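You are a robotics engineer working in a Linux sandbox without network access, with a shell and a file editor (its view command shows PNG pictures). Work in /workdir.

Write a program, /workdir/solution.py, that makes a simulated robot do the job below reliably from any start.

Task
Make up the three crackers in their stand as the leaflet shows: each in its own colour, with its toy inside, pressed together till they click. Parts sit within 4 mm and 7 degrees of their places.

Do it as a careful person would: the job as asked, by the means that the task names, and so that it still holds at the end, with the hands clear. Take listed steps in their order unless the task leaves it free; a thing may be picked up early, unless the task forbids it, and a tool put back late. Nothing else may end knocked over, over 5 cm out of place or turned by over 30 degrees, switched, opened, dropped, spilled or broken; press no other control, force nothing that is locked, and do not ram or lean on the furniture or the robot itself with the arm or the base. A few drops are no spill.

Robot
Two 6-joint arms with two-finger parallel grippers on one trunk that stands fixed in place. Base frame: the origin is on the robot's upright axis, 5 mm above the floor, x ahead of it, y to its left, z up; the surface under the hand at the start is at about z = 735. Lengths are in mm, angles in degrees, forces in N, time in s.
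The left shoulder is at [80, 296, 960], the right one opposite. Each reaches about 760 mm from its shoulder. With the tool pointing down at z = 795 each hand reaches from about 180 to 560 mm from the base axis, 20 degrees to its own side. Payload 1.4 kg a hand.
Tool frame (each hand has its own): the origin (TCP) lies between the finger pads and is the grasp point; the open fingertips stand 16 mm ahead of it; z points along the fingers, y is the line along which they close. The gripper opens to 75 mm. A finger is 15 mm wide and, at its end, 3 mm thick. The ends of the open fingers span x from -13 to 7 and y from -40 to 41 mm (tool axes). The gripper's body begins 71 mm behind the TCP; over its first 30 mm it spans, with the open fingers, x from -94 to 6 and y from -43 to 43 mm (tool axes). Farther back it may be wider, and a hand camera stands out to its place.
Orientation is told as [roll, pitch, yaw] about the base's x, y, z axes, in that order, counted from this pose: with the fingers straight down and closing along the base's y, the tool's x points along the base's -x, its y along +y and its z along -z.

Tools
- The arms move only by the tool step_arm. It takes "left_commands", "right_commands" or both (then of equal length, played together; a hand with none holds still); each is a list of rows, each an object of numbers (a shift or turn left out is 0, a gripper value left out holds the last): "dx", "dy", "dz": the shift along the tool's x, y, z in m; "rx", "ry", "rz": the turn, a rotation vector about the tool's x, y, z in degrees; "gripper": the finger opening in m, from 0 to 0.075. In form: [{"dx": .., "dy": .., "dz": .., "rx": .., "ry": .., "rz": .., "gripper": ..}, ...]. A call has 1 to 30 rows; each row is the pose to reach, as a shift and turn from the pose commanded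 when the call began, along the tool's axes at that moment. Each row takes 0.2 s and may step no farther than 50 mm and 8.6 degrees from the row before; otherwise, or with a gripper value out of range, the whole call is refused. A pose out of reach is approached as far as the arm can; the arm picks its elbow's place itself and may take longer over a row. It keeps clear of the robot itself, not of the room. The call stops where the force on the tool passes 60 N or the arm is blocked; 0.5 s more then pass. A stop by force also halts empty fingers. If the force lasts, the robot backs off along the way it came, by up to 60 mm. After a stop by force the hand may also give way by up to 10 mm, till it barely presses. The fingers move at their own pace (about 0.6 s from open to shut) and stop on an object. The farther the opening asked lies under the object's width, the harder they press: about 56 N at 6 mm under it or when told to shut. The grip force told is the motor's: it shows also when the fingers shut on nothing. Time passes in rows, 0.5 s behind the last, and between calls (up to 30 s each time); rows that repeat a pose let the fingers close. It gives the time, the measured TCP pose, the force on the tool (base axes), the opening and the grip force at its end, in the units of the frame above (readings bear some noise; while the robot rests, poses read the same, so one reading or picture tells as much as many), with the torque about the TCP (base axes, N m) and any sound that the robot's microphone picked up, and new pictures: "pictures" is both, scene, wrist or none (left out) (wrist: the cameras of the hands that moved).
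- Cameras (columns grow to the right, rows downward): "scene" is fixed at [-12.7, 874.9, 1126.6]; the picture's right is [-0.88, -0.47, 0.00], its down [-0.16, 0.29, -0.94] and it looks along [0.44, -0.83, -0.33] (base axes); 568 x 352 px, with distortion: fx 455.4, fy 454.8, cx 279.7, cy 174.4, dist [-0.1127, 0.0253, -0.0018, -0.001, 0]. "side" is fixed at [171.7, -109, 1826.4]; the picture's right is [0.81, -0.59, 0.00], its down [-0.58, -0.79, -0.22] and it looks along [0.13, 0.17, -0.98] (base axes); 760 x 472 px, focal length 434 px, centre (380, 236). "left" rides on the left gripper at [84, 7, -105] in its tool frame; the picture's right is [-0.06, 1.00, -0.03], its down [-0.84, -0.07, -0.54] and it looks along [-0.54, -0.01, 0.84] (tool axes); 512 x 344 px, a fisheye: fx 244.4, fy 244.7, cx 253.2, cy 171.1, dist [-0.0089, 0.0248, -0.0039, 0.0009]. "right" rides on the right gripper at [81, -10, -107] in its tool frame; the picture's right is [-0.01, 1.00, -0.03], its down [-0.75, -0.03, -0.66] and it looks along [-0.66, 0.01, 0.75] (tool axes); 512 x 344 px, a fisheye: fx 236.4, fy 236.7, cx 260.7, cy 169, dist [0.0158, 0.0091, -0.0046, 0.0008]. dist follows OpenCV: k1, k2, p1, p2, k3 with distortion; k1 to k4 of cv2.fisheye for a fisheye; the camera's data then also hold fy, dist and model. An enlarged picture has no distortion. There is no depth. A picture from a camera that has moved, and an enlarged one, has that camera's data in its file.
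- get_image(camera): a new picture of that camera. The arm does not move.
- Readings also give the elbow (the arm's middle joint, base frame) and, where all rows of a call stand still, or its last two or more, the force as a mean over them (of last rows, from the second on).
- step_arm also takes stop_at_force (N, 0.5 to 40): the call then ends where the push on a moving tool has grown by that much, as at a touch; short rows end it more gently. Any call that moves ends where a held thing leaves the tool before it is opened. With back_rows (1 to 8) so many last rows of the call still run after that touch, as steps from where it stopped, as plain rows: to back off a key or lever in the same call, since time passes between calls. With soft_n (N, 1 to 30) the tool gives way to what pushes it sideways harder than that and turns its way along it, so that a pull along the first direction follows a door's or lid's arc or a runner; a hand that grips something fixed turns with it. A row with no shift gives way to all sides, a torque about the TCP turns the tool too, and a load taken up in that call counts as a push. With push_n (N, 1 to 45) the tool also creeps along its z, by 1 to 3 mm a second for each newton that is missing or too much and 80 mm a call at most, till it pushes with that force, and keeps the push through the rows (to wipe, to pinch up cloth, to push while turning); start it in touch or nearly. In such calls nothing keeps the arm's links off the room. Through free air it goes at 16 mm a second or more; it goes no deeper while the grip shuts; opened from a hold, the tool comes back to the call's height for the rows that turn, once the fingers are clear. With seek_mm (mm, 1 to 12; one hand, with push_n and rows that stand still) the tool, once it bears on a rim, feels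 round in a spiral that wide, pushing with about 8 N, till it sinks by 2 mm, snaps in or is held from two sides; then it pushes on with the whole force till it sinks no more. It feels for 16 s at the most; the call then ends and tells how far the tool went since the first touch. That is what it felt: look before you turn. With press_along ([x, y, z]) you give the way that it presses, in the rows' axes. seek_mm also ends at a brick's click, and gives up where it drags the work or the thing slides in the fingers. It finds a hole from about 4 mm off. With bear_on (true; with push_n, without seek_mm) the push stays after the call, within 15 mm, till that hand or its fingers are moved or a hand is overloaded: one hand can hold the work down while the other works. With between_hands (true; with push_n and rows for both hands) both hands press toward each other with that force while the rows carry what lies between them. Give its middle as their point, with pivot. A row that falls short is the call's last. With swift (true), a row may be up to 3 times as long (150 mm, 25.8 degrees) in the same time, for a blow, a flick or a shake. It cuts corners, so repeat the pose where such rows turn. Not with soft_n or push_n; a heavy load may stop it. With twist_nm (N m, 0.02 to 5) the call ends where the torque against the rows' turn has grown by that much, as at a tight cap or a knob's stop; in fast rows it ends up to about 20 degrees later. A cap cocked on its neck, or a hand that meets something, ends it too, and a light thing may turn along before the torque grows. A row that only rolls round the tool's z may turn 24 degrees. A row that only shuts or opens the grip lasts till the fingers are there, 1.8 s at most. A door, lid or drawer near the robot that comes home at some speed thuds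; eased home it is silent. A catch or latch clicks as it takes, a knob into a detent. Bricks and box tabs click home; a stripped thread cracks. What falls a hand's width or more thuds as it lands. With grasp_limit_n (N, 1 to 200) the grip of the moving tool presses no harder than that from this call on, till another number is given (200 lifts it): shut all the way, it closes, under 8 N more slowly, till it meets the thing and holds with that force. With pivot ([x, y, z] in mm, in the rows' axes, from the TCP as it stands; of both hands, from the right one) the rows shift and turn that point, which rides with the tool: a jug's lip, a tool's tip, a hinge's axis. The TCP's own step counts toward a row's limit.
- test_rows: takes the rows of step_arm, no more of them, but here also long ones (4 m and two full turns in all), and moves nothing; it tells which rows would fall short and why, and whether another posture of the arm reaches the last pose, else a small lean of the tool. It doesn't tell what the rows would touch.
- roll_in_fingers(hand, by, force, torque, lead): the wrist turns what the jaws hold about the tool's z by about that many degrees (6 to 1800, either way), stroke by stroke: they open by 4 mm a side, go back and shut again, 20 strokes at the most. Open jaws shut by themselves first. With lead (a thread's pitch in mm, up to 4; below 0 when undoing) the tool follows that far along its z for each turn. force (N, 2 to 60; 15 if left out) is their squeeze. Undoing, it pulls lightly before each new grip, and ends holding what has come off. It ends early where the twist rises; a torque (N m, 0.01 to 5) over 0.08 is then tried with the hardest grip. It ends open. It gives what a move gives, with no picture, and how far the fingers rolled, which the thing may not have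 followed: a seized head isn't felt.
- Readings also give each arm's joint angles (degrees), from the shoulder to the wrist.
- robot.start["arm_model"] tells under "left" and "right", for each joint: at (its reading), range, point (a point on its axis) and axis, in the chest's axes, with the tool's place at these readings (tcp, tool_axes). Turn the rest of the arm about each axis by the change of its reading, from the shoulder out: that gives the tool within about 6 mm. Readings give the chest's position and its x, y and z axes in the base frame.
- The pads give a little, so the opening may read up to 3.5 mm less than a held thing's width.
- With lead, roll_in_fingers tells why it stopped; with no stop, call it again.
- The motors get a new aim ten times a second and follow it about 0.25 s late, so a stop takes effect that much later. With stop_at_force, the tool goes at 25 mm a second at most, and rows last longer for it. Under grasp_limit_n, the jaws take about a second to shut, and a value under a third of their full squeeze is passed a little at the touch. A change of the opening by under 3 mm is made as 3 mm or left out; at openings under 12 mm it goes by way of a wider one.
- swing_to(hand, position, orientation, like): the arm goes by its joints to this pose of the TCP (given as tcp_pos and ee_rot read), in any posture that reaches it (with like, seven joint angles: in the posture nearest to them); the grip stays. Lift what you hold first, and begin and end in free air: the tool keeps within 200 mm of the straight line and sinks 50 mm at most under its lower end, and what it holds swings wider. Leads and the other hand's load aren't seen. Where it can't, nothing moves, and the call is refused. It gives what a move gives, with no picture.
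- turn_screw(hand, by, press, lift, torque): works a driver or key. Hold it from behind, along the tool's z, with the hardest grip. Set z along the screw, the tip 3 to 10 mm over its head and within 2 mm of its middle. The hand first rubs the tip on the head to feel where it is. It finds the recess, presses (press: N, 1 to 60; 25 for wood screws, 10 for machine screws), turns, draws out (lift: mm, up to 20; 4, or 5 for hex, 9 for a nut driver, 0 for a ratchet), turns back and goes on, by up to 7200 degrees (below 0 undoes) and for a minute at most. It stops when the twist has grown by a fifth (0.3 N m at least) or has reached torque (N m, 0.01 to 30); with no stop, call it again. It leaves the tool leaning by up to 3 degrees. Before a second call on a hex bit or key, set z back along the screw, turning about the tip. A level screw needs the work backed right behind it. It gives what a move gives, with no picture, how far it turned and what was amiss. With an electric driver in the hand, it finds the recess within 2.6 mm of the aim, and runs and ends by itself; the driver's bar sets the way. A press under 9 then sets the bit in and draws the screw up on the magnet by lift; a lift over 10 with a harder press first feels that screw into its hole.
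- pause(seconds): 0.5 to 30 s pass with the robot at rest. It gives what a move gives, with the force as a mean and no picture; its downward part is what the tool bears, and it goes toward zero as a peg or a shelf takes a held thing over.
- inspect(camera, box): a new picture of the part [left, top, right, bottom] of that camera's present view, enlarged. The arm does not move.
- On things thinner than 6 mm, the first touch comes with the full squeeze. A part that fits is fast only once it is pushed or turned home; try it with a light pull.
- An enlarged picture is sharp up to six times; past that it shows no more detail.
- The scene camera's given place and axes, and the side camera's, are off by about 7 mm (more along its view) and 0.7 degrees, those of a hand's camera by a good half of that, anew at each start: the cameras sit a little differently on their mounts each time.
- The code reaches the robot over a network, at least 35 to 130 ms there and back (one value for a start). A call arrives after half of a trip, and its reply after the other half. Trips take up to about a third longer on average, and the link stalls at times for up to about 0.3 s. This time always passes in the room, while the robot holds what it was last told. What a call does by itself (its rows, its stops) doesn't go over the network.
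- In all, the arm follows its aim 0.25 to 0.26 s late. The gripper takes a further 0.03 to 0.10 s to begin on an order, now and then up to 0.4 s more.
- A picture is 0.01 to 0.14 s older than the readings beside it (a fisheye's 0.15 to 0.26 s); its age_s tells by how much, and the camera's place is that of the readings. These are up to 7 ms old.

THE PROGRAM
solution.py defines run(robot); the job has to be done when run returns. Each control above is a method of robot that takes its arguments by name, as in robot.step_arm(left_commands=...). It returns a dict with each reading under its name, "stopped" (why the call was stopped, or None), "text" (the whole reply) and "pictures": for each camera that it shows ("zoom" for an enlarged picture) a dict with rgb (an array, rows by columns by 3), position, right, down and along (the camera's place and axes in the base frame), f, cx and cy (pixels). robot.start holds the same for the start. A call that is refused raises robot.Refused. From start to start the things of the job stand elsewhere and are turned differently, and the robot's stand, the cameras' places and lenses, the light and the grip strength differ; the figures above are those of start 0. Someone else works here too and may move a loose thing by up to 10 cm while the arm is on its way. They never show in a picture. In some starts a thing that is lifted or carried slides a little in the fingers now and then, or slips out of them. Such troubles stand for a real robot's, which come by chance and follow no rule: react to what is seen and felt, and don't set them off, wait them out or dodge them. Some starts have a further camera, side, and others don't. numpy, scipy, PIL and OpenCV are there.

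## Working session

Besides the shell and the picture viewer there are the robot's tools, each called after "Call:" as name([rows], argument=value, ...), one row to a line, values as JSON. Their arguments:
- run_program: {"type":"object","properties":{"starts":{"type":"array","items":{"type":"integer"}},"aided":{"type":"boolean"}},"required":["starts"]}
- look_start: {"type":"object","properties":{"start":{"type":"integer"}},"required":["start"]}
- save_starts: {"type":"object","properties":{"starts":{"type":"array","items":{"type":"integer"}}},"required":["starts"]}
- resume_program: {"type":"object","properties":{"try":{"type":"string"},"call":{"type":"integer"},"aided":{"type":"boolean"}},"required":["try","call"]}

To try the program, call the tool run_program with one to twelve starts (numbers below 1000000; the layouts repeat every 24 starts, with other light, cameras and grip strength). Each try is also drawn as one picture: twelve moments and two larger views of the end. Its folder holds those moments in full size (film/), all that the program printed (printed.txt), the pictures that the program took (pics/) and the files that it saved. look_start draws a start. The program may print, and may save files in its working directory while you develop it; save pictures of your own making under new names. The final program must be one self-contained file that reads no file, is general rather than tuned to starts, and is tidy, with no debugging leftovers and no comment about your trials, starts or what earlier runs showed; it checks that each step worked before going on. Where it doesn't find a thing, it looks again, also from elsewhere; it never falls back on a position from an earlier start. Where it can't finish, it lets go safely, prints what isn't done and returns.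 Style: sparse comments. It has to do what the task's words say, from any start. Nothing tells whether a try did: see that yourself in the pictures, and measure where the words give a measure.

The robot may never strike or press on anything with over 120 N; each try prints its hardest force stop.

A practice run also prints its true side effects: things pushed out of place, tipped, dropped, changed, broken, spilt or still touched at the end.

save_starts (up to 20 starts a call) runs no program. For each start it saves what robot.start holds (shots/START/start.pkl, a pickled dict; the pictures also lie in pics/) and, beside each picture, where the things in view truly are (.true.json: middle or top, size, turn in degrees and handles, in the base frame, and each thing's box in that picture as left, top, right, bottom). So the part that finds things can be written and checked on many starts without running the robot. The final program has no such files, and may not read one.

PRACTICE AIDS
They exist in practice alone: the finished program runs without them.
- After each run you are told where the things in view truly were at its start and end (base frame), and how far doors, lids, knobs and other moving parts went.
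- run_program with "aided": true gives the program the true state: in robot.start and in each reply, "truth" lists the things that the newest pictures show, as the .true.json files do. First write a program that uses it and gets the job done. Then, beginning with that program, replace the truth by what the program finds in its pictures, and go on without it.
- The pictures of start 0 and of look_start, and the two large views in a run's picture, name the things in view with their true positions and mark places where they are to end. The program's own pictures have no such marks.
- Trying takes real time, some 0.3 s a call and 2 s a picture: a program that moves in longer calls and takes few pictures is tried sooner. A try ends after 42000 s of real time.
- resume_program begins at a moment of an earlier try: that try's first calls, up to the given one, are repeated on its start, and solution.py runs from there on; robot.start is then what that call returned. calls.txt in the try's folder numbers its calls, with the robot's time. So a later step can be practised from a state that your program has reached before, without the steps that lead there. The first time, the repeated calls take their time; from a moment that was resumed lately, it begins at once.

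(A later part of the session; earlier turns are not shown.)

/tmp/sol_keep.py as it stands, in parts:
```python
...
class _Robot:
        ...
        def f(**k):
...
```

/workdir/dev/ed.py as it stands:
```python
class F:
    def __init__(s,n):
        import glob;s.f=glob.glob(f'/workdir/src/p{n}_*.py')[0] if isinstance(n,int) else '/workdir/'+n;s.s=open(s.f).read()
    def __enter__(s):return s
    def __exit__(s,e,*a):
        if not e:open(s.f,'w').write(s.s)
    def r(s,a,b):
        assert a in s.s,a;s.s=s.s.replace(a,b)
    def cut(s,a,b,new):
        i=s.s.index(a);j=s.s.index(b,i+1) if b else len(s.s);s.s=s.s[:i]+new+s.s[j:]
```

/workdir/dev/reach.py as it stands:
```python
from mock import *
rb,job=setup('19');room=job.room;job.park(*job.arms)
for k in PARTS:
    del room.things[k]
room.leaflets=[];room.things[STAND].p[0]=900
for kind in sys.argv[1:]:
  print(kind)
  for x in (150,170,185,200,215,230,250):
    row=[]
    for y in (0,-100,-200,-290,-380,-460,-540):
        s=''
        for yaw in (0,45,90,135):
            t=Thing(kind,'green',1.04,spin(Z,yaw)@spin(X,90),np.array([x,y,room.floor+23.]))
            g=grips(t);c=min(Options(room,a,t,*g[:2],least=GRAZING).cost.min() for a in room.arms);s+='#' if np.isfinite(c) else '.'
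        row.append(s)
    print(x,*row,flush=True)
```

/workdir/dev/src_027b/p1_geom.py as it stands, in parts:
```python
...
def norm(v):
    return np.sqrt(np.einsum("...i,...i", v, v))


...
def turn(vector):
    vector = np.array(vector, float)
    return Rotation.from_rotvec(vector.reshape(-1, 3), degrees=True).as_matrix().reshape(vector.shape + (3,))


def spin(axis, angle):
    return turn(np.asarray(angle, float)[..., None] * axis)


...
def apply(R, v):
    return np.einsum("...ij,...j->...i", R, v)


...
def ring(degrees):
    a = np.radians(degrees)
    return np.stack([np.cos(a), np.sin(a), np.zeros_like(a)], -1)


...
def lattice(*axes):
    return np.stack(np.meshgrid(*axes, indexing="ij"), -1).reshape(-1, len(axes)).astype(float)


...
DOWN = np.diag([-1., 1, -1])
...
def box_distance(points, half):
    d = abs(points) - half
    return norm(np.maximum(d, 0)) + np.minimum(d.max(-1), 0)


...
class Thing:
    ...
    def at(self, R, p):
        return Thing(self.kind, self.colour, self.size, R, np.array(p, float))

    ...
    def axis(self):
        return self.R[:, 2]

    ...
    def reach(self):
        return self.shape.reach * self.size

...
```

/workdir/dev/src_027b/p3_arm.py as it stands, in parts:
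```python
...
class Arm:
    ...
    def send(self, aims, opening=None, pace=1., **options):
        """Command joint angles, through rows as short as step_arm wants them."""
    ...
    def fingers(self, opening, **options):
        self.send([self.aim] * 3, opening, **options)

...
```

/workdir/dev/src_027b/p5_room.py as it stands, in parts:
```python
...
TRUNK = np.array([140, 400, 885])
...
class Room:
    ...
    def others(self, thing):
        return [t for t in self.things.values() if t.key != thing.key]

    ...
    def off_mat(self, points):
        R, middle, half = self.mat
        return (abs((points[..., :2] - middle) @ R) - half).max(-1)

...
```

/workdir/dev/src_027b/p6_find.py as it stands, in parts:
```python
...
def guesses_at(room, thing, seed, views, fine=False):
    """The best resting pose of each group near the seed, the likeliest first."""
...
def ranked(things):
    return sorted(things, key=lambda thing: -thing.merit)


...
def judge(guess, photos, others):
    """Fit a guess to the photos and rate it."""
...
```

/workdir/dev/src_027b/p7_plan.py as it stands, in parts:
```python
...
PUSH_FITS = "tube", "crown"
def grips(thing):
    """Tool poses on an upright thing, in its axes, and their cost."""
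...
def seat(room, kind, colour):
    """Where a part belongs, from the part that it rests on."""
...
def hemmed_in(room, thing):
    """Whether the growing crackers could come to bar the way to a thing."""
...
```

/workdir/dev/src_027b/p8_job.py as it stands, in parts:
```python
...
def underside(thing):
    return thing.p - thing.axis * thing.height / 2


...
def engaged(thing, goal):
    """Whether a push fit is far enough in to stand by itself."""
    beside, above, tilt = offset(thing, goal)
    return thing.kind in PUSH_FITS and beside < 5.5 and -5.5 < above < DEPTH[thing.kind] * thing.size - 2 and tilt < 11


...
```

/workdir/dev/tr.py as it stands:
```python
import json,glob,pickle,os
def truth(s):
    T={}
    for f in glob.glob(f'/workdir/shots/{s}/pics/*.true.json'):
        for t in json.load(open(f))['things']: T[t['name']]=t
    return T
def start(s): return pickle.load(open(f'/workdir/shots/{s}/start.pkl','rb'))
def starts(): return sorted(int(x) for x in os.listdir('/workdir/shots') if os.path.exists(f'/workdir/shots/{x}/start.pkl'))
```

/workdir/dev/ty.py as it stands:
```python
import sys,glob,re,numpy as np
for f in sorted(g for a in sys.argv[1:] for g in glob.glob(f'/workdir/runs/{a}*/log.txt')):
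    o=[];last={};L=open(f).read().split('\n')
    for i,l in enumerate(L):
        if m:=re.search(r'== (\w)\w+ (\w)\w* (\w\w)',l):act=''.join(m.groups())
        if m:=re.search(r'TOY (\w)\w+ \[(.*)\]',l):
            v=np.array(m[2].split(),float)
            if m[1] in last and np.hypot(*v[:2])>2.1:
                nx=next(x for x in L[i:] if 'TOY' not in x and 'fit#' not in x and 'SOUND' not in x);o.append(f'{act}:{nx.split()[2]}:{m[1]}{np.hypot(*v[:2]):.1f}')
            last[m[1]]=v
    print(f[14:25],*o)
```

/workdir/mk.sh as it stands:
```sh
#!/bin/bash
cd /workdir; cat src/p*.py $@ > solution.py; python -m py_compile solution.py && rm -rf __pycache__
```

```bash
cd /workdir/dev && cat > /tmp/e.py <<'E'
from ed import F
with F(7) as f:
    f.r('''def turns_of(thing):''','''def end_grips(thing):
    """Tool poses that take a short part by its two end faces, which needs less room across it."""
    R = spin(X, [90, 90, -90, -90]) @ DOWN
    return R, -apply(R, np.array([[-3, 0, 1], [0, 0, 8]] * 2)), np.array([0, 1.5] * 2)


def turns_of(thing):''')
    f.r('''        turns, things = turns_of(thing), room.others(thing) + [thing]
''','''        turns, things = turns_of(thing), room.others(thing) + [thing]
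        self.span = span = thing.height if abs(grip_R[0, 2, 1]) > .8 else 2 * thing.radius
''')
    f.r("joints[0][k], 2 * thing.radius + 7, things)","joints[0][k], min(span + 7, 75), things)")
    f.r("k[1]], 2 * thing.radius, things[:-1])","k[1]], span, things[:-1])")
    f.r("for width in 2 * thing.radius + np.array([7, 11, 18]):","for width in np.minimum(span + np.array([7, 11, 18]), 75):")
    f.r("self.R, self.p, self.opening = takes[i].R[k], takes[i].p[k], takes[i].opening[k]","self.R, self.p, self.opening, self.span = takes[i].R[k], takes[i].p[k], takes[i].opening[k], takes[i].span")
    f.r('''def plan_aside(room, thing):
    """Take a thing to a free place at which it stays within reach."""
    grip_R, grip_p, cost = grips(thing)
''','''def on_brink(room, thing):
    """Whether a round part lies so near the mat's edge that it may roll off."""
    return thing.kind != "toy" and abs(thing.axis[2]) < .2 and room.off_mat(thing.p) > -8 and thing.p[2] - thing.stature > room.floor - 4


def plan_aside(room, thing, ways=grips):
    """Take a thing to a free place at which it stays within reach."""
    grip_R, grip_p, cost = ways(thing)
''')
    f.r('''"""Free any loose part that would get hemmed in; else take the easiest one that is due; else make room for that."""''','''"""Save any loose part that could get out of reach; else take the easiest one that is due; else make room for that."""''')
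    f.r('''    for thing in loose:
        if room.detours[thing.key] < 3 and hemmed_in(room, thing):''','''    for at_risk, thing in itertools.product((on_brink, hemmed_in), loose):
        if room.detours[thing.key] < 3 and at_risk(room, thing):''')
    f.r('''        if 0 < norm(other.p - wanted.p) < 150 and room.detours[other.key] < 4:
            plan = plan_aside(room, other)
''','''        if norm(other.p - wanted.p) < 150 and room.detours[other.key] < 4:
            plan = plan_aside(room, other, end_grips if other is wanted else grips)
''')
with F(5) as f:
    f.r("box_distance(points, TRUNK) - 32","box_distance(points, TRUNK) - 30")
with F(8) as f:
    f.r("if not 1.1 * thing.radius < arm.gap < 2 * thing.radius + 4:","if not .55 * plan.span < arm.gap < plan.span + 4:")
    f.r('''        (R, p), force, steady = arm.pose, 0, 0
''','''        (R, p), gap, force, steady = arm.pose, arm.gap, 0, 0
''')
    f.r('''            if abs(moved @ R[:, 1]) > (2.8 if thing.kind == "tube" else 5) or norm(moved[:2]) > 6 or -moved[2] > 8 + force / 3:
                break
''','''            if -moved[2] > 8 + force / 3:
                self.unwedge(arm, gap)
                return force
            if abs(moved @ R[:, 1]) > (2.8 if thing.kind == "tube" else 5) or norm(moved[:2]) > 6:
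                break
''')
    f.r('''    def note_sounds(''','''    def unwedge(self, arm, gap):
        """Stop pushing where the hand is, and let fingers that slid off a rim give way as it forced them to."""
        arm.strain = np.zeros(6)
        arm.send([arm.q])
        if abs(arm.gap - gap) > 1:
            arm.fingers(arm.gap + 12 * np.sign(arm.gap - gap))

    def note_sounds(''')
    f.r('''            if key in room.things and engaged(room.things[key], goal):
''','''            if key in room.things and key[0] in PUSH_FITS and norm(room.things[key].p - goal.p) < 30:
''')
    f.r('''        guesses = [guess] + (guesses_at(room, guess, guess.p, photos, guess.kind != "toy") if any_pose and photos else [])
        seen = ranked(judge(trial, photos, others) for trial in guesses)[0]
''','''        guesses = guesses_at(room, guess, guess.p, photos, guess.kind != "toy") if any_pose and photos else leaning(guess)
        seen = ranked(judge(trial, photos, others) for trial in [guess, *guesses])[0]
''')
    f.r('''def locate(''','''def leaning(thing):
    """Poses of a part that stands crooked on its seat."""
    twists = turn(16 * ring(np.arange(0, 360, 60)))
    return [thing.at(twist @ thing.R, underside(thing) + 5 * Z + twist @ thing.axis * thing.height / 2) for twist in twists]


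def locate(''')
E
PYTHONPATH=. python /tmp/e.py; grep -n "press\|gap" ../runs/028_start219/log.txt ../runs/028_start219/printed.txt 2>/dev/null | head -20; ls ../runs | tail -5; cat peek.py; cat ../runs/03[0]*/printed.txt ../runs/029*/printed.txt ../runs/028*/printed.txt | cut -c1-200 | head -50
```

```text
../runs/028_start219/printed.txt:6:left_finger_gap: 75.1
../runs/028_start219/printed.txt:14:right_finger_gap: 45.1
027_start219
027_start220
027_start221
028_start219
031_start211
import cv2
def run(robot):
    print(robot.start['text'][:900])
    for h in ('left','right'):
        r=robot.inspect(camera=h,box=[170,40,350,220]);cv2.imwrite(f'peek_{h}.png',r['pictures']['zoom']['rgb'][:,:,::-1])
    for t in r.get('truth') or []:
        if 'red' in t['name']:print(t['name'],t['centre'],t['size'],t['tilt'])
t: 681.9
left_tcp_pos: [435.1, 60.6, 855.8]
left_ee_rot: [-62.2, 43.8, 23.2]
left_wrist_force: [-1.0, 0.3, 1.4]
left_torque: [0.02, 0.01, 0.0]
left_finger_gap: 75.1
left_gripper_force: 0.1
left_joint angles: [10.1, 45.7, 0.0, 110.7, -8.9, 23.6, 82.2]
left_elbow: [266.1, 263.0, 1144.2]
right_tcp_pos: [457.7, -40.1, 918.4]
right_ee_rot: [-1.1, -17.7, 19.1]
right_wrist_force: [-0.1, -0.5, 11.5]
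right_torque: [0.0, -0.03, 0.03]
right_finger_gap: 45.1
right_gripper_force: 0.2
right_joint angles: [33.8, 41.2, 0.0, 62.0, 59.9, 95.5, 14.1]
right_elbow: [221.2, -191.9, 1159.1]
right joints allow a turn about the tool's z of: [100.0, -130.0]
chest position: [-0.2, 0.1, 960.0]
chest axes: [[1.0, 0.0, 0.0002], [0.0, 1.0, 0.0], [-0.0002, 0.0, 1.0]]
red cracker foot [458.0, -36.0, 787.0] [48.0, 48.0, 71.0] 0
red cracker tube [458.0, -36.0, 858.0] [48.0, 47.0, 91.0] 0
red cracker crown [352.0, -211.0, 767.0] [48.0, 48.0, 71.0] 90cat: '../runs/03[0]*/printed.txt': No such file or directory
cat: '../runs/029*/printed.txt': No such file or directory
```

```bash
cd /workdir/dev && sed -i "s/g=grips(t);c=min(Options(room,a,t,\*g\[:2\],least=GRAZING).cost.min() for a in room.arms);s+='#' if np.isfinite(c) else '.'/c=[min(Options(room,a,t,*g(t)[:2],least=l).cost.min() for a in room.arms) for g,l in((grips,GRAZING),(end_grips,CLEAR))];s+='#' if np.isfinite(c[0]) else 'e' if np.isfinite(c[1]) else '.'/; s/for x in (150,170,185,200,215,230,250)/for x in (165,175,185,200,660,700,740,780)/" reach.py && (python reach.py crown tube > /tmp/reach.txt & timeout 560 python mock.py 219 211; wait; cat /tmp/reach.txt)
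```

```text
219 12 cpu 111 calls 393 t 795 gtu4* rfo4 gfo4 bfo4 gto4 bto4 rto16 btu5 rtu6 gtu8 gcr5 rcr7T bcr8
211 12 cpu 163 calls 414 t 833 gtu4* rfo4 bfo4 gfo4 gto4 bto4 rto14 gtu5 btu14* btu6 rtu16 bcr8 gcr8 rcr10T
crown
165 ..#. ..#. ..#. ..#. ..#. #### ####
175 .### .### .### .### .### #### ####
185 e### e### e### e### e### #### ####
200 #### #### #### #### #### #### ####
660 #### #### #### #### #### #### ####
700 #### #### #### #### #### #### ####
740 #### #### #### #### #### #### ####
780 .... ##.# #### #### #### #### ####
tube
165 ..#. ..#. ..#. ..#. .##. #### ####
175 .### .### .### .### .### #### ####
185 .### .### .### .### .### #### ####
200 #### #### #### #### #### #### ####
660 #### #### #### #### #### #### ####
700 #### #### #### #### #### #### ####
740 #### #### #### #### #### #### ####
780 .... #### #### #### #### #### ####
```

```bash
cd /workdir/dev && cat > /tmp/e.py <<'E'
from ed import F
with F(7) as f:
    f.r('''    R = spin(X, [90, 90, -90, -90]) @ DOWN
    return R, -apply(R, np.array([[-3, 0, 1], [0, 0, 8]] * 2)), np.array([0, 1.5] * 2)
''','''    side, depth = lattice([90, -90], [4, 12, 20]).T
    R = spin(X, side) @ DOWN
    return R, -R[..., 2] * depth[:, None], depth / 4
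''')
E
PYTHONPATH=. python /tmp/e.py; sed -i 's/(165,175,185,200,660,700,740,780)/(163,175,185)/' reach.py; python reach.py crown; cd .. && ./mk.sh dev/wrap.py
```

```text
crown
163 ..#. ..#. ..#. ..#. ..#. #### ####
175 e### e### e### e### e### #### ####
185 e### e### e### e### e### #### ####
```

Call:
run_program(starts=[210,211,212,214,216,217,218,219,220,90,91,92], aided=true)

```text
start 210: the program ran to its end; ended at 1648 s after 1089 calls; force stops 0; side effects: none; picture: runs/032_start210/film.png
truly, at the start (base frame, mm): cracker stand middle [565.0, -52.0, 752.0], turned -92.0 degrees; red cracker foot middle [515.0, 146.0, 776.0], turned -46.0 degrees; wooden die middle [491.0, -291.0, 752.0], turned 133.0 degrees; green cracker foot middle [649.0, -16.0, 776.0], turned 150.0 degrees; little brass bell middle [549.0, -300.0, 756.0], turned -150.0 degrees; blue cracker foot middle [427.0, -129.0, 776.0], turned -118.0 degrees; toy toadstool middle [491.0, -431.0, 747.0], turned 27.0 degrees; red cracker tube middle [374.0, 171.0, 764.0], turned -43.0 degrees; red cracker crown middle [416.0, -334.0, 765.0], turned -150.0 degrees; green cracker tube middle [564.0, 215.0, 764.0], turned -109.0 degrees; green cracker crown middle [560.0, -213.0, 765.0], turned 88.0 degrees; blue cracker tube middle [423.0, -57.0, 764.0], turned 42.0 degrees; blue cracker crown middle [562.0, -419.0, 761.0], turned -74.0 degrees; cracker board middle [518.0, -52.0, 737.0], turned -89.0 degrees
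truly, at the end (base frame, mm): cracker stand middle [565.0, -52.0, 752.0], turned -92.0 degrees; red cracker foot middle [575.0, 41.0, 784.0], turned -7.0 degrees; wooden die middle [574.0, 39.0, 830.0], turned -92.0 degrees; green cracker foot middle [571.0, -52.0, 784.0], turned 107.0 degrees; little brass bell middle [573.0, -51.0, 834.0], turned -154.0 degrees; blue cracker foot middle [568.0, -146.0, 784.0], turned -140.0 degrees; toy toadstool middle [569.0, -145.0, 833.0], turned 114.0 degrees; red cracker tube middle [575.0, 41.0, 854.0], turned 5.0 degrees; red cracker crown middle [575.0, 41.0, 923.0], turned -162.0 degrees; green cracker tube middle [571.0, -52.0, 854.0], turned -52.0 degrees; green cracker crown middle [571.0, -52.0, 923.0], turned -179.0 degrees; blue cracker tube middle [568.0, -146.0, 854.0], turned 81.0 degrees; blue cracker crown middle [568.0, -146.0, 923.0], turned -171.0 degrees
Looking again: the red foot is not where it was.
All three crackers are made up.

start 211: the program ran to its end; ended at 1631 s after 1029 calls; force stops 0; side effects: none; picture: runs/032_start211/film.png
truly, at the start (base frame, mm): cracker stand middle [437.0, -70.0, 769.0], turned -103.0 degrees; red cracker foot middle [407.0, 177.0, 793.0], turned 159.0 degrees; wooden die middle [298.0, -266.0, 769.0], turned -56.0 degrees; green cracker foot middle [467.0, 98.0, 793.0], turned -77.0 degrees; little brass bell middle [432.0, -263.0, 773.0], turned 176.0 degrees; blue cracker foot middle [283.0, 56.0, 793.0], turned 89.0 degrees; toy toadstool middle [294.0, -393.0, 772.0], turned 141.0 degrees; red cracker tube middle [536.0, 253.0, 781.0], turned 72.0 degrees; red cracker crown middle [377.0, -235.0, 782.0], turned -72.0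 degrees; green cracker tube middle [289.0, 312.0, 781.0], turned -23.0 degrees; green cracker crown middle [219.0, -259.0, 782.0], turned 5.0 degrees; blue cracker tube middle [264.0, -52.0, 781.0], turned -67.0 degrees; blue cracker crown middle [323.0, -328.0, 782.0], turned -178.0 degrees; cracker board middle [363.0, -31.0, 754.0], turned -101.0 degrees; cracker leaflet middle [675.0, -131.0, 882.0], turned -96.0 degrees
truly, at the end (base frame, mm): cracker stand middle [437.0, -70.0, 769.0], turned -103.0 degrees; red cracker foot middle [465.0, 17.0, 801.0], turned 116.0 degrees; wooden die middle [466.0, 17.0, 846.0], turned -103.0 degrees; green cracker foot middle [443.0, -72.0, 801.0], turned -99.0 degrees; little brass bell middle [444.0, -72.0, 850.0], turned 113.0 degrees; blue cracker foot middle [423.0, -160.0, 801.0], turned 57.0 degrees; toy toadstool middle [424.0, -160.0, 849.0], turned 107.0 degrees; red cracker tube middle [465.0, 17.0, 869.0], turned -12.0 degrees; red cracker crown middle [465.0, 17.0, 937.0], turned 143.0 degrees; green cracker tube middle [443.0, -72.0, 869.0], turned 18.0 degrees; green cracker crown middle [443.0, -72.0, 937.0], turned -123.0 degrees; blue cracker tube middle [423.0, -160.0, 869.0], turned 16.0 degrees; blue cracker crown middle [423.0, -160.0, 937.0], turned -121.0 degrees; brass candle cup middle [392.0, -580.0, 774.0], turned -100.0 degrees; brass candle cup middle [378.0, -662.0, 774.0], turned -100.0 degrees; brass candle cup middle [460.0, -592.0, 774.0], turned -100.0 degrees
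Looking again: the left arm cannot reach there.
All three crackers are made up.

start 212: the program ran to its end; ended at 1420 s after 967 calls; force stops 0; side effects: none; picture: runs/032_start212/film.png
truly, at the start (base frame, mm): cracker stand middle [484.0, -53.0, 753.0], turned -104.0 degrees; red cracker foot middle [592.0, 285.0, 774.0], turned -99.0 degrees; wooden die middle [527.0, -268.0, 754.0], turned 75.0 degrees; green cracker foot middle [350.0, -31.0, 774.0], turned 108.0 degrees; little brass bell middle [311.0, -272.0, 757.0], turned -35.0 degrees; blue cracker foot middle [411.0, 285.0, 774.0], turned 7.0 degrees; toy toadstool middle [419.0, -311.0, 756.0], turned 8.0 degrees; red cracker tube middle [383.0, 36.0, 764.0], turned 89.0 degrees; red cracker crown middle [338.0, 157.0, 765.0], turned -172.0 degrees; green cracker tube middle [349.0, -409.0, 764.0], turned 178.0 degrees; green cracker crown middle [471.0, -453.0, 756.0], turned -106.0 degrees; blue cracker tube middle [335.0, 267.0, 764.0], turned 28.0 degrees; blue cracker crown middle [428.0, -225.0, 765.0], turned 178.0 degrees; cracker board middle [443.0, -63.0, 740.0], turned -93.0 degrees
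truly, at the end (base frame, mm): cracker stand middle [484.0, -52.0, 753.0], turned -104.0 degrees; red cracker foot middle [509.0, 25.0, 782.0], turned -132.0 degrees; wooden die middle [510.0, 25.0, 822.0], turned -103.0 degrees; green cracker foot middle [489.0, -53.0, 782.0], turned 23.0 degrees; little brass bell middle [491.0, -54.0, 825.0], turned 180.0 degrees; blue cracker foot middle [470.0, -133.0, 782.0], turned 12.0 degrees; toy toadstool middle [470.0, -132.0, 825.0], turned -148.0 degrees; red cracker tube middle [509.0, 25.0, 843.0], turned 37.0 degrees; red cracker crown middle [509.0, 25.0, 904.0], turned 124.0 degrees; green cracker tube middle [489.0, -53.0, 843.0], turned 135.0 degrees; green cracker crown middle [489.0, -53.0, 904.0], turned 130.0 degrees; blue cracker tube middle [470.0, -133.0, 843.0], turned 56.0 degrees; blue cracker crown middle [470.0, -133.0, 904.0], turned 126.0 degrees
All three crackers are made up.

start 214: the program ran to its end; ended at 2103 s after 1359 calls; force stops 0; side effects: none; picture: runs/032_start214/film.png
truly, at the start (base frame, mm): cracker stand middle [409.0, -26.0, 751.0], turned -77.0 degrees; red cracker foot middle [271.0, 7.0, 774.0], turned 94.0 degrees; wooden die middle [401.0, -198.0, 752.0], turned -36.0 degrees; green cracker foot middle [508.0, -96.0, 774.0], turned -26.0 degrees; little brass bell middle [449.0, -220.0, 755.0], turned -79.0 degrees; blue cracker foot middle [370.0, 319.0, 774.0], turned -92.0 degrees; toy toadstool middle [360.0, -274.0, 755.0], turned -167.0 degrees; red cracker tube middle [326.0, 209.0, 763.0], turned -28.0 degrees; red cracker crown middle [287.0, -315.0, 764.0], turned -102.0 degrees; green cracker tube middle [492.0, 142.0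, 763.0], turned -127.0 degrees; green cracker crown middle [403.0, -341.0, 764.0], turned -67.0 degrees; blue cracker tube middle [229.0, 324.0, 763.0], turned -163.0 degrees; blue cracker crown middle [452.0, -403.0, 764.0], turned -138.0 degrees; cracker board middle [371.0, -41.0, 737.0], turned -89.0 degrees
truly, at the end (base frame, mm): cracker stand middle [409.0, -26.0, 751.0], turned -77.0 degrees; red cracker foot middle [394.0, 60.0, 782.0], turned 95.0 degrees; wooden die middle [394.0, 59.0, 825.0], turned -77.0 degrees; green cracker foot middle [415.0, -25.0, 782.0], turned 28.0 degrees; little brass bell middle [415.0, -25.0, 829.0], turned -44.0 degrees; blue cracker foot middle [434.0, -110.0, 782.0], turned -79.0 degrees; toy toadstool middle [435.0, -110.0, 828.0], turned 117.0 degrees; red cracker tube middle [394.0, 60.0, 847.0], turned 13.0 degrees; red cracker crown middle [394.0, 60.0, 913.0], turned -115.0 degrees; green cracker tube middle [415.0, -25.0, 847.0], turned 113.0 degrees; green cracker crown middle [415.0, -25.0, 913.0], turned 144.0 degrees; blue cracker tube middle [434.0, -110.0, 847.0], turned -6.0 degrees; blue cracker crown middle [434.0, -110.0, 913.0], turned 13.0 degrees; brass candle cup middle [521.0, -554.0, 757.0], turned -89.0 degrees
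Looking again: the left arm was stopped: stopped in row 1 (left hand): the held thing left the tool; the commanded pose is now the measured one.
Looking again: the right arm was stopped: stopped in row 7 (right hand): the held thing left the tool; the commanded pose is now the measured one.
Looking again: the toadstool does not show in its place.
Looking again: the right arm was stopped: stopped in row 7 (right hand): the held thing left the tool; the commanded pose is now the measured one.
All three crackers are made up.

start 216: the program ran to its end; ended at 2249 s after 1523 calls; force stops 0; side effects: none; picture: runs/032_start216/film.png
truly, at the start (base frame, mm): cracker stand middle [549.0, 174.0, 755.0], turned -116.0 degrees; red cracker foot middle [411.0, 362.0, 780.0], turned -139.0 degrees; wooden die middle [402.0, -299.0, 747.0], turned 138.0 degrees; green cracker foot middle [352.0, 46.0, 780.0], turned 146.0 degrees; little brass bell middle [583.0, -154.0, 759.0], turned -86.0 degrees; blue cracker foot middle [441.0, 459.0, 776.0], turned 127.0 degrees; toy toadstool middle [366.0, -109.0, 759.0], turned 127.0 degrees; red cracker tube middle [366.0, 249.0, 768.0], turned -4.0 degrees; red cracker crown middle [577.0, -219.0, 768.0], turned 143.0 degrees; green cracker tube middle [349.0, 456.0, 766.0], turned 168.0 degrees; green cracker crown middle [459.0, -124.0, 768.0], turned -8.0 degrees; blue cracker tube middle [324.0, 345.0, 767.0], turned -120.0 degrees; blue cracker crown middle [347.0, -54.0, 768.0], turned 177.0 degrees; cracker board middle [463.0, 86.0, 740.0], turned -90.0 degrees; brass candle cup middle [581.0, -436.0, 761.0], turned -93.0 degrees; brass candle cup middle [579.0, -525.0, 761.0], turned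 -93.0 degrees
truly, at the end (base frame, mm): cracker stand middle [549.0, 174.0, 755.0], turned -116.0 degrees; red cracker foot middle [596.0, 257.0, 788.0], turned 155.0 degrees; wooden die middle [597.0, 256.0, 835.0], turned -117.0 degrees; green cracker foot middle [555.0, 172.0, 788.0], turned -121.0 degrees; little brass bell middle [557.0, 171.0, 839.0], turned 19.0 degrees; blue cracker foot middle [514.0, 87.0, 788.0], turned 39.0 degrees; toy toadstool middle [514.0, 87.0, 838.0], turned 93.0 degrees; red cracker tube middle [596.0, 257.0, 859.0], turned 63.0 degrees; red cracker crown middle [596.0, 257.0, 929.0], turned 93.0 degrees; green cracker tube middle [555.0, 172.0, 859.0], turned 100.0 degrees; green cracker crown middle [555.0, 172.0, 929.0], turned -153.0 degrees; blue cracker tube middle [514.0, 87.0, 859.0], turned 121.0 degrees; blue cracker crown middle [514.0, 87.0, 929.0], turned -114.0 degrees
Looking again: the left arm was stopped: stopped in row 6 (left hand): the held thing left the tool; the commanded pose is now the measured one.
Looking again: the right arm was stopped: stopped in row 7 (right hand): the held thing left the tool; the commanded pose is now the measured one.
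Looking again: no clear way for the left arm.
All three crackers are made up.

start 217: the program ran to its end; ended at 1630 s after 1089 calls; force stops 0; side effects: none; picture: runs/032_start217/film.png
truly, at the start (base frame, mm): cracker stand middle [474.0, 64.0, 761.0], turned -118.0 degrees; red cracker foot middle [592.0, 62.0, 783.0], turned -142.0 degrees; wooden die middle [474.0, -276.0, 762.0], turned 38.0 degrees; green cracker foot middle [369.0, 146.0, 783.0], turned 99.0 degrees; little brass bell middle [501.0, -159.0, 765.0], turned -3.0 degrees; blue cracker foot middle [553.0, 300.0, 783.0], turned -69.0 degrees; toy toadstool middle [370.0, -292.0, 765.0], turned -136.0 degrees; red cracker tube middle [484.0, 332.0, 773.0], turned -174.0 degrees; red cracker crown middle [540.0, -177.0, 773.0], turned -48.0 degrees; green cracker tube middle [588.0, 379.0, 773.0], turned 133.0 degrees; green cracker crown middle [398.0, -241.0, 773.0], turned 68.0 degrees; blue cracker tube middle [518.0, 421.0, 764.0], turned -102.0 degrees; blue cracker crown middle [557.0, -249.0, 773.0], turned 159.0 degrees; cracker board middle [465.0, 38.0, 747.0], turned -96.0 degrees
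truly, at the end (base frame, mm): cracker stand middle [474.0, 64.0, 761.0], turned -118.0 degrees; red cracker foot middle [519.0, 135.0, 791.0], turned -150.0 degrees; wooden die middle [519.0, 135.0, 832.0], turned -118.0 degrees; green cracker foot middle [480.0, 61.0, 791.0], turned 150.0 degrees; little brass bell middle [479.0, 61.0, 835.0], turned 56.0 degrees; blue cracker foot middle [440.0, -12.0, 791.0], turned -118.0 degrees; toy toadstool middle [441.0, -11.0, 835.0], turned 55.0 degrees; red cracker tube middle [519.0, 135.0, 853.0], turned 1.0 degrees; red cracker crown middle [519.0, 135.0, 915.0], turned -16.0 degrees; green cracker tube middle [480.0, 61.0, 853.0], turned 23.0 degrees; green cracker crown middle [480.0, 61.0, 915.0], turned 169.0 degrees; blue cracker tube middle [440.0, -12.0, 853.0], turned 123.0 degrees; blue cracker crown middle [440.0, -12.0, 915.0], turned 0.0 degrees; beeswax candle middle [498.0, -474.0, 759.0], turned -80.0 degrees; brass candle cup middle [492.0, -550.0, 760.0], turned -94.0 degrees
All three crackers are made up.

start 218: the program ran to its end; ended at 1779 s after 1266 calls; force stops 0; side effects: none; picture: runs/032_start218/film.png
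truly, at the start (base frame, mm): cracker stand middle [409.0, -60.0, 761.0], turned 172.0 degrees; red cracker foot middle [392.0, 178.0, 783.0], turned 166.0 degrees; wooden die middle [370.0, -149.0, 761.0], turned -8.0 degrees; green cracker foot middle [468.0, 366.0, 783.0], turned 113.0 degrees; little brass bell middle [469.0, -344.0, 765.0], turned 102.0 degrees; blue cracker foot middle [508.0, 122.0, 783.0], turned -118.0 degrees; toy toadstool middle [329.0, -209.0, 764.0], turned 36.0 degrees; red cracker tube middle [273.0, 242.0, 772.0], turned 94.0 degrees; red cracker crown middle [352.0, -375.0, 769.0], turned -89.0 degrees; green cracker tube middle [335.0, 20.0, 772.0], turned 72.0 degrees; green cracker crown middle [435.0, -210.0, 773.0], turned 6.0 degrees; blue cracker tube middle [255.0, 159.0, 772.0], turned -6.0 degrees; blue cracker crown middle [513.0, -268.0, 773.0], turned -2.0 degrees; cracker board middle [395.0, 4.0, 747.0], turned -85.0 degrees; brass candle cup middle [462.0, -476.0, 761.0], turned -37.0 degrees; cracker leaflet middle [711.0, 15.0, 875.0], turned -84.0 degrees
truly, at the end (base frame, mm): cracker stand middle [409.0, -60.0, 761.0], turned 172.0 degrees; red cracker foot middle [494.0, -77.0, 791.0], turned -161.0 degrees; wooden die middle [492.0, -75.0, 833.0], turned 172.0 degrees; green cracker foot middle [409.0, -67.0, 791.0], turned 16.0 degrees; little brass bell middle [409.0, -68.0, 836.0], turned -176.0 degrees; blue cracker foot middle [325.0, -55.0, 791.0], turned 130.0 degrees; toy toadstool middle [323.0, -53.0, 836.0], turned -3.0 degrees; red cracker tube middle [494.0, -78.0, 855.0], turned 19.0 degrees; red cracker crown middle [494.0, -78.0, 918.0], turned -175.0 degrees; green cracker tube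 middle [409.0, -67.0, 855.0], turned 27.0 degrees; green cracker crown middle [409.0, -67.0, 918.0], turned -127.0 degrees; blue cracker tube middle [325.0, -55.0, 855.0], turned 15.0 degrees; blue cracker crown middle [325.0, -55.0, 918.0], turned -115.0 degrees; brass candle cup middle [462.0, -476.0, 761.0], turned -37.0 degrees
Looking again: the bell does not show in its place.
All three crackers are made up.

start 219: the program ran to its end; ended at 1624 s after 1153 calls; force stops 0; side effects: none; picture: runs/032_start219/film.png
truly, at the start (base frame, mm): cracker stand middle [364.0, -49.0, 753.0], turned -168.0 degrees; red cracker foot middle [389.0, 323.0, 778.0], turned -178.0 degrees; wooden die middle [212.0, -346.0, 754.0], turned -130.0 degrees; green cracker foot middle [240.0, 255.0, 778.0], turned -180.0 degrees; little brass bell middle [442.0, -214.0, 758.0], turned -4.0 degrees; blue cracker foot middle [482.0, 87.0, 778.0], turned -60.0 degrees; toy toadstool middle [345.0, -341.0, 757.0], turned -106.0 degrees; red cracker tube middle [278.0, 76.0, 766.0], turned 132.0 degrees; red cracker crown middle [352.0, -211.0, 767.0], turned 46.0 degrees; green cracker tube middle [509.0, 290.0, 766.0], turned 19.0 degrees; green cracker crown middle [432.0, -387.0, 763.0], turned -16.0 degrees; blue cracker tube middle [379.0, 213.0, 766.0], turned 153.0 degrees; blue cracker crown middle [443.0, -296.0, 767.0], turned 64.0 degrees; cracker board middle [349.0, -7.0, 738.0], turned -95.0 degrees; cracker leaflet middle [676.0, 1.0, 867.0], turned -95.0 degrees
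truly, at the end (base frame, mm): cracker stand middle [364.0, -49.0, 753.0], turned -168.0 degrees; red cracker foot middle [458.0, -35.0, 787.0], turned -165.0 degrees; wooden die middle [458.0, -35.0, 834.0], turned -168.0 degrees; green cracker foot middle [366.0, -55.0, 787.0], turned -18.0 degrees; little brass bell middle [366.0, -56.0, 837.0], turned 8.0 degrees; blue cracker foot middle [273.0, -75.0, 787.0], turned -164.0 degrees; toy toadstool middle [273.0, -75.0, 837.0], turned 59.0 degrees; red cracker tube middle [458.0, -35.0, 857.0], turned 75.0 degrees; red cracker crown middle [458.0, -35.0, 928.0], turned -126.0 degrees; green cracker tube middle [366.0, -55.0, 857.0], turned -8.0 degrees; green cracker crown middle [366.0, -55.0, 928.0], turned -119.0 degrees; blue cracker tube middle [273.0, -75.0, 857.0], turned -6.0 degrees; blue cracker crown middle [273.0, -75.0, 928.0], turned -116.0 degrees; beeswax candle middle [352.0, -591.0, 749.0], turned -111.0 degrees; brass candle cup middle [412.0, -549.0, 760.0], turned -57.0 degrees; brass candle cup middle [432.0, -607.0, 759.0], turned -121.0 degrees
Looking again: the right arm was stopped: stopped in row 10 (right hand): the held thing left the tool; the commanded pose is now the measured one.
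All three crackers are made up.

start 220: the program ran to its end; ended at 1681 s after 1115 calls; force stops 0; side effects: none; picture: runs/032_start220/film.png
truly, at the start (base frame, mm): cracker stand middle [397.0, -14.0, 758.0], turned 32.0 degrees; red cracker foot middle [553.0, 147.0, 782.0], turned -71.0 degrees; wooden die middle [474.0, -134.0, 759.0], turned 171.0 degrees; green cracker foot middle [279.0, 131.0, 774.0], turned -141.0 degrees; little brass bell middle [426.0, -149.0, 762.0], turned -87.0 degrees; blue cracker foot middle [309.0, 274.0, 782.0], turned 136.0 degrees; toy toadstool middle [586.0, -213.0, 762.0], turned -69.0 degrees; red cracker tube middle [613.0, 356.0, 763.0], turned 147.0 degrees; red cracker crown middle [454.0, -218.0, 771.0], turned -115.0 degrees; green cracker tube middle [521.0, 239.0, 771.0], turned 70.0 degrees; green cracker crown middle [497.0, -443.0, 763.0], turned 102.0 degrees; blue cracker tube middle [345.0, 332.0, 771.0], turned -99.0 degrees; blue cracker crown middle [559.0, -323.0, 763.0], turned -88.0 degrees; cracker board middle [451.0, 45.0, 743.0], turned -84.0 degrees; beeswax candle middle [622.0, -383.0, 757.0], turned -82.0 degrees; brass candle cup middle [669.0, -432.0, 763.0], turned -11.0 degrees
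truly, at the end (base frame, mm): cracker stand middle [397.0, -14.0, 758.0], turned 32.0 degrees; red cracker foot middle [316.0, -57.0, 791.0], turned -179.0 degrees; wooden die middle [316.0, -56.0, 836.0], turned 32.0 degrees; green cracker foot middle [395.0, -8.0, 791.0], turned 41.0 degrees; little brass bell middle [395.0, -9.0, 840.0], turned -85.0 degrees; blue cracker foot middle [473.0, 41.0, 791.0], turned 37.0 degrees; toy toadstool middle [473.0, 42.0, 840.0], turned -38.0 degrees; red cracker tube middle [316.0, -57.0, 860.0], turned 145.0 degrees; red cracker crown middle [316.0, -57.0, 929.0], turned -88.0 degrees; green cracker tube middle [395.0, -8.0, 860.0], turned 16.0 degrees; green cracker crown middle [395.0, -8.0, 929.0], turned -153.0 degrees; blue cracker tube middle [473.0, 41.0, 860.0], turned -8.0 degrees; blue cracker crown middle [473.0, 41.0, 929.0], turned 109.0 degrees
Looking again: the left arm was stopped: stopped in row 15 (left hand): the held thing left the tool; the commanded pose is now the measured one.
All three crackers are made up.

start 90: the program ran to its end; ended at 1660 s after 1081 calls; force stops 0; side effects: none; picture: runs/032_start90/film.png
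truly, at the start (base frame, mm): cracker stand middle [565.0, -52.0, 752.0], turned -92.0 degrees; red cracker foot middle [515.0, 146.0, 776.0], turned -46.0 degrees; wooden die middle [491.0, -291.0, 752.0], turned 133.0 degrees; green cracker foot middle [649.0, -16.0, 776.0], turned 150.0 degrees; little brass bell middle [549.0, -300.0, 756.0], turned -150.0 degrees; blue cracker foot middle [427.0, -129.0, 776.0], turned -118.0 degrees; toy toadstool middle [491.0, -431.0, 747.0], turned 27.0 degrees; red cracker tube middle [374.0, 171.0, 764.0], turned -43.0 degrees; red cracker crown middle [416.0, -334.0, 765.0], turned -150.0 degrees; green cracker tube middle [564.0, 215.0, 764.0], turned -109.0 degrees; green cracker crown middle [560.0, -213.0, 765.0], turned 88.0 degrees; blue cracker tube middle [423.0, -57.0, 764.0], turned 42.0 degrees; blue cracker crown middle [560.0, -423.0, 761.0], turned -74.0 degrees; cracker board middle [518.0, -52.0, 737.0], turned -89.0 degrees; brass candle cup middle [655.0, -559.0, 758.0], turned -88.0 degrees; brass candle cup middle [657.0, -648.0, 758.0], turned -88.0 degrees
truly, at the end (base frame, mm): cracker stand middle [565.0, -52.0, 752.0], turned -92.0 degrees; red cracker foot middle [576.0, 41.0, 784.0], turned -38.0 degrees; wooden die middle [577.0, 41.0, 830.0], turned -92.0 degrees; green cracker foot middle [572.0, -53.0, 784.0], turned 167.0 degrees; little brass bell middle [571.0, -53.0, 834.0], turned -143.0 degrees; blue cracker foot middle [568.0, -145.0, 784.0], turned -141.0 degrees; toy toadstool middle [568.0, -145.0, 833.0], turned 95.0 degrees; red cracker tube middle [576.0, 41.0, 854.0], turned 6.0 degrees; red cracker crown middle [576.0, 41.0, 923.0], turned -151.0 degrees; green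 cracker tube middle [572.0, -53.0, 854.0], turned -80.0 degrees; green cracker crown middle [572.0, -53.0, 923.0], turned -160.0 degrees; blue cracker tube middle [568.0, -145.0, 854.0], turned 137.0 degrees; blue cracker crown middle [568.0, -145.0, 923.0], turned 180.0 degrees
All three crackers are made up.

start 91: the program ran to its end; ended at 1590 s after 1038 calls; force stops 0; side effects: none; picture: runs/032_start91/film.png
truly, at the start (base frame, mm): cracker stand middle [437.0, -70.0, 769.0], turned -103.0 degrees; red cracker foot middle [407.0, 177.0, 793.0], turned 159.0 degrees; wooden die middle [298.0, -266.0, 769.0], turned -56.0 degrees; green cracker foot middle [467.0, 98.0, 793.0], turned -77.0 degrees; little brass bell middle [432.0, -263.0, 773.0], turned 176.0 degrees; blue cracker foot middle [283.0, 56.0, 793.0], turned 89.0 degrees; toy toadstool middle [294.0, -393.0, 772.0], turned 141.0 degrees; red cracker tube middle [536.0, 253.0, 781.0], turned 72.0 degrees; red cracker crown middle [377.0, -235.0, 782.0], turned -72.0 degrees; green cracker tube middle [289.0, 312.0, 781.0], turned -23.0 degrees; green cracker crown middle [219.0, -259.0, 782.0], turned 5.0 degrees; blue cracker tube middle [264.0, -52.0, 781.0], turned -67.0 degrees; blue cracker crown middle [323.0, -328.0, 782.0], turned -178.0 degrees; cracker board middle [363.0, -31.0, 754.0], turned -101.0 degrees; brass candle cup middle [392.0, -580.0, 774.0], turned -100.0 degrees; brass candle cup middle [460.0, -592.0, 774.0], turned -100.0 degrees
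truly, at the end (base frame, mm): cracker stand middle [438.0, -70.0, 769.0], turned -103.0 degrees; red cracker foot middle [466.0, 17.0, 801.0], turned 167.0 degrees; wooden die middle [465.0, 17.0, 846.0], turned -104.0 degrees; green cracker foot middle [444.0, -72.0, 801.0], turned -107.0 degrees; little brass bell middle [445.0, -72.0, 850.0], turned -57.0 degrees; blue cracker foot middle [422.0, -160.0, 801.0], turned 46.0 degrees; toy toadstool middle [423.0, -160.0, 849.0], turned 149.0 degrees; red cracker tube middle [466.0, 17.0, 869.0], turned -14.0 degrees; red cracker crown middle [466.0, 17.0, 937.0], turned 161.0 degrees; green cracker tube middle [444.0, -72.0, 869.0], turned 15.0 degrees; green cracker crown middle [444.0, -72.0, 937.0], turned -122.0 degrees; blue cracker tube middle [422.0, -160.0, 869.0], turned 3.0 degrees; blue cracker crown middle [422.0, -160.0, 937.0], turned -123.0 degrees; brass candle cup middle [392.0, -580.0, 774.0], turned -100.0 degrees; brass candle cup middle [378.0, -662.0, 774.0], turned -100.0 degrees; brass candle cup middle [460.0, -592.0, 774.0], turned -100.0 degrees
Looking again: the green foot is not where it was.
All three crackers are made up.

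start 92: the program ran to its end; ended at 1460 s after 965 calls; force stops 0; side effects: none; picture: runs/032_start92/film.png
truly, at the start (base frame, mm): cracker stand middle [484.0, -53.0, 753.0], turned -104.0 degrees; red cracker foot middle [592.0, 285.0, 774.0], turned -99.0 degrees; wooden die middle [527.0, -268.0, 754.0], turned 75.0 degrees; green cracker foot middle [350.0, -31.0, 774.0], turned 108.0 degrees; little brass bell middle [311.0, -272.0, 757.0], turned -35.0 degrees; blue cracker foot middle [411.0, 285.0, 774.0], turned 7.0 degrees; toy toadstool middle [419.0, -311.0, 756.0], turned 8.0 degrees; red cracker tube middle [383.0, 36.0, 764.0], turned 89.0 degrees; red cracker crown middle [338.0, 157.0, 765.0], turned -172.0 degrees; green cracker tube middle [349.0, -409.0, 764.0], turned 178.0 degrees; green cracker crown middle [472.0, -447.0, 756.0], turned -107.0 degrees; blue cracker tube middle [335.0, 267.0, 764.0], turned 28.0 degrees; blue cracker crown middle [428.0, -225.0, 765.0], turned 178.0 degrees; cracker board middle [443.0, -63.0, 740.0], turned -93.0 degrees; brass candle cup middle [554.0, -606.0, 760.0], turned -136.0 degrees; brass candle cup middle [646.0, -530.0, 760.0], turned -128.0 degrees
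truly, at the end (base frame, mm): cracker stand middle [484.0, -53.0, 753.0], turned -104.0 degrees; red cracker foot middle [509.0, 25.0, 782.0], turned -123.0 degrees; wooden die middle [510.0, 25.0, 822.0], turned -103.0 degrees; green cracker foot middle [490.0, -54.0, 782.0], turned 34.0 degrees; little brass bell middle [490.0, -54.0, 825.0], turned -139.0 degrees; blue cracker foot middle [471.0, -133.0, 782.0], turned 23.0 degrees; toy toadstool middle [470.0, -133.0, 825.0], turned 163.0 degrees; red cracker tube middle [509.0, 25.0, 843.0], turned 37.0 degrees; red cracker crown middle [509.0, 25.0, 904.0], turned 117.0 degrees; green cracker tube middle [490.0, -54.0, 843.0], turned 148.0 degrees; green cracker crown middle [490.0, -54.0, 904.0], turned 147.0 degrees; blue cracker tube middle [471.0, -133.0, 843.0], turned 66.0 degrees; blue cracker crown middle [471.0, -133.0, 904.0], turned 127.0 degrees
All three crackers are made up.
```

```bash
cd /workdir/dev && cp -r ../src src_032; python ty.py 032 | cut -c1-300; grep -h "PRINT Looking" ../runs/032*/log.txt | sed 's/stopped in row.*measured one//; s/< work.*//' | cut -c1-200; grep -h "END real" ../runs/032*/log.txt | tr '\n' ' '
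```

```text
032_start21
032_start21
032_start21
032_start21 Gdri:grasped:b3.6
032_start21
032_start21
032_start21 Trtu:press:r2.8 Trtu:press:g3.2 Trtu:press:b4.1 Gbtu:sight:b2.8
032_start21
032_start22
032_start90
032_start91
032_start92
[149 269s] PRINT Looking again: the red foot is not where it was. grasp < step 
[519 843s] PRINT Looking again: the left arm cannot reach there. line < settle < grasp < step 
[150 284s] PRINT Looking again: the left arm was stopped: . send < photo < close_up < lift < step 
[479 720s] PRINT Looking again: the right arm was stopped: . send < follow < line < lift < step 
[741 1112s] PRINT Looking again: the toadstool does not show in its place. check_toy < place < step 
[1036 1586s] PRINT Looking again: the right arm was stopped: . send < follow < travel < place < step 
[335 495s] PRINT Looking again: the left arm was stopped: . send < follow < line < lift < step 
[1230 1758s] PRINT Looking again: the right arm was stopped: . send < follow < travel < set_down < step 
[1306 1875s] PRINT Looking again: no clear way for the left arm. route < travel < place < step 
[790 1091s] PRINT Looking again: the bell does not show in its place. check_toy < place < step 
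[383 574s] PRINT Looking again: the right arm was stopped: . send < follow < travel < place < step 
[467 690s] PRINT Looking again: the left arm was stopped: . send < follow < travel < place < step 
[223 366s] PRINT Looking again: the green foot is not where it was. grasp < step 
[1089 1648s] END real 2431 cpu 297 [1029 1630s] END real 2510 cpu 381 [967 1420s] END real 2108 cpu 241 [1359 2103s] END real 2872 cpu 425 [1523 2249s] END real 2997 cpu 397 [1089 1630s] END real 2365 cpu 278 [1266 1779s] END real 2629 cpu 273 [1153 1624s] END real 2411 cpu 268 [1115 1681s] END real 2590 cpu 427 [1081 1660s] END real 2438 cpu 298 [1038 1590s] END real 2474 cpu 325 [965 1460s] END real 2186 cpu 253 
```

```bash
cd /workdir/runs && grep -v "fit#" 032_start218/log.txt | awk '/TAMP red tube/{c++} c>=1' | head -34 | cut -c1-150; echo; grep -v "fit#" 032_start214/log.txt | grep -B12 -A1 "TOY blue.*3\.\|TOY blue.*-3\." | cut -c1-170 | head -30
```

```text
[477 735s] == TAMP red tube
[489 753s]   touched [0.6 0.2 1.1]
[489 753s]   tamping right lean 20 [26.5 43.8 59.  60.1  4.1 17.8]
[490 754s]   press 6 [0.5 0.1 0.4] tilt 0.4 F [0.8 1.  7.3] gap 39.1
[491 755s] TOY red [-2.  2.  0.]
[491 755s] TOY green [-1.  1.  0.]
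[491 755s]   press 12 [ 1.  -0.2  0.6] tilt 0.5 F [ 1.5  1.4 12.3] gap 39.1
[492 756s] TOY blue [0. 2. 0.]
[492 756s] SOUND heard: snap
[492 756s]   press 15 [ 0.8 -0.1 -0.1] tilt 0.5 F [ 1.1  1.1 14.7] gap 39.1
[493 757s]   press 18 [1.  0.  0.1] tilt 0.5 F [ 1.3  1.2 16.3] gap 39.1
[494 758s]   press 21 [0.7 0.  0. ] tilt 0.4 F [-0.8  0.  18.7] gap 39.1
[495 759s]   press 15 [ 0.1  0.2 -0.4] tilt 0.1 F [-2.2 -0.1 12.8] gap 39.1
[496 760s]   press 8 [-0.5  0.3 -0.3] tilt 0.2 F [ 1.6 -0.1  7.5] gap 39.1
[497 761s] TOY green [-1.  3.  0.]
[497 761s]   press 3 [-0.5  0.3 -0.7] tilt 0.2 F [2.2 0.9 4.1] gap 39.1
[498 762s] TOY blue [-1.  4.  0.]
[498 762s]   press 0 [-0.6  0.4 -1. ] tilt 0.3 F [-1.5 -0.6 -0.5] gap 39.1
[504 768s]   final [0.1 0.  0.1]
[504 768s]   CHECK red tube True clicked True TRUE [0.  0.  0.3] tilt 0 base [492.0, -78.0, 791.0] 0
[506 778s] STEP state12
[506 778s] == GRASP blue tube left cost 8.3 final True lean 13 open 62
[513 803s]   grasped True gap 41.9 of 43.6 [-0.3  0.1  1. ]
[523 821s]   sight [ 3.4 55.9  0.7] [-0.7  3.  55.9] TRUE [ 0.   2.  55.3] tilt 1 base [323.0, -55.0, 791.0] 0 lean 80 watch [223.  15. 179.]
[530 825s]   sight [ 0.9 47.5  0.1] [ 0.9 -0.3 47.5] TRUE [ 1.  -1.  47.3] tilt 0 base [323.0, -55.0, 791.0] 0 lean 80 watch [223.  15. 179.]
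[535 829s]   sight [ 1.2 17.4  0.6] [-0.  -0.7 17.4] TRUE [ 0.  -1.  17.3] tilt 0 base [323.0, -55.0, 791.0] 0 lean 80 watch [223.  15. 179.]
[546 839s]   sight [1.3 9.6 0.2] [-0.2  1.2  9.6] TRUE [ 0.  -1.   9.3] tilt 0 base [323.0, -54.0, 791.0] 0 lean 79 watch [223.  14. 179.]
[553 845s]   sight [ 1.8 11.6  0.9] [-0.7 -1.  11.6] TRUE [-1.  -2.  11.3] tilt 0 base [323.0, -54.0, 791.0] 0 lean 79 watch [223.  14. 179.]
[562 852s]   sight [ 1.9 11.3  1.1] [ 0.3  1.1 11.3] TRUE [ 0.  -1.  11.3] tilt 1 base [323.0, -54.0, 791.0] 0 lean 78 watch [224.  15. 179.]
[571 860s]   sight [ 0.7 11.9  0.2] [ 0.5 -0.7 11.9] TRUE [ 0.  -2.  12.3] tilt 0 base [323.0, -54.0, 791.0] 0 lean 79 watch [224.  15. 179.]
[572 863s]   ease 3.0 [1.3 7.1 0.3] out 1.3 F [-1.1  1.1  3. ]
[573 864s] TOY blue [0.  2.  0.5]
[575 864s]   sight [1.1 7.5 0.9] [ 0.3 -0.4  7.5] TRUE [ 1.  -1.   7.3] tilt 0 base [323.0, -55.0, 791.0] 1 lean 80 watch [223.  15. 179.]
[579 867s]   sight [ 1.3 15.8  1. ] [-0.2  0.5 15.8] TRUE [ 0.   0.  15.3] tilt 1 base [323.0, -55.0, 791.0] 0 lean 79 watch [223.  15. 179.]

[441 673s]   sight [1.9 0.3 0.4] [1.6 0.8 0.3] TRUE [ 2.   1.  -0.5] tilt 1 base [435.0, -110.0, 782.0] 0 lean 3 watch [370.  24.  40.]
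[447 677s]   sight [1.  7.3 0.3] [0.4 0.8 7.3] TRUE [1.  1.  6.5] tilt 1 base [435.0, -110.0, 782.0] 0 lean 3 watch [370.  24.  39.]
[454 682s]   sight [0.5 2.3 0.1] [-0.3 -0.4  2.3] TRUE [ 0.  -1.   1.5] tilt 0 base [435.0, -110.0, 782.0] 0 lean 3 watch [370.  24.  39.]
[455 684s]   ease -0.6 [1.4 1.6 0.4] out 1.4 F [-0.1 -0.6  0.6]
[458 685s]   sight [1.7 2.2 0.4] [1.6 0.3 2.2] TRUE [2.  0.  1.5] tilt 1 base [435.0, -110.0, 782.0] 0 lean 3 watch [370.  24.  40.]
[459 687s]   ease -1.6 [0.8 0.3 0.3] out 0.7 F [ 0.4 -0.5  0.5]
[461 687s]   sight [0.9 0.2 0.4] [ 0.8 -0.   0.2] TRUE [ 1.   0.  -0.5] tilt 0 base [435.0, -110.0, 782.0] 0 lean 3 watch [370.  24.  39.]
[466 691s]   final [0.9 0.1 0.1]
[466 691s]   CHECK toadstool True clicked False TRUE [ 1.   0.  -0.5] tilt 0 base [435.0, -110.0, 782.0] 0
[467 696s] TOY blue [1. 0. 0.]
[468 700s] STEP state11
[468 700s] == GRASP die right cost 8.2 final True lean 12 open 32
[474 713s] TOY blue [3. 2. 0.]
[477 717s]   grasped True gap 20.5 of 20.7 [-0.2  0.1 -0.1]
```

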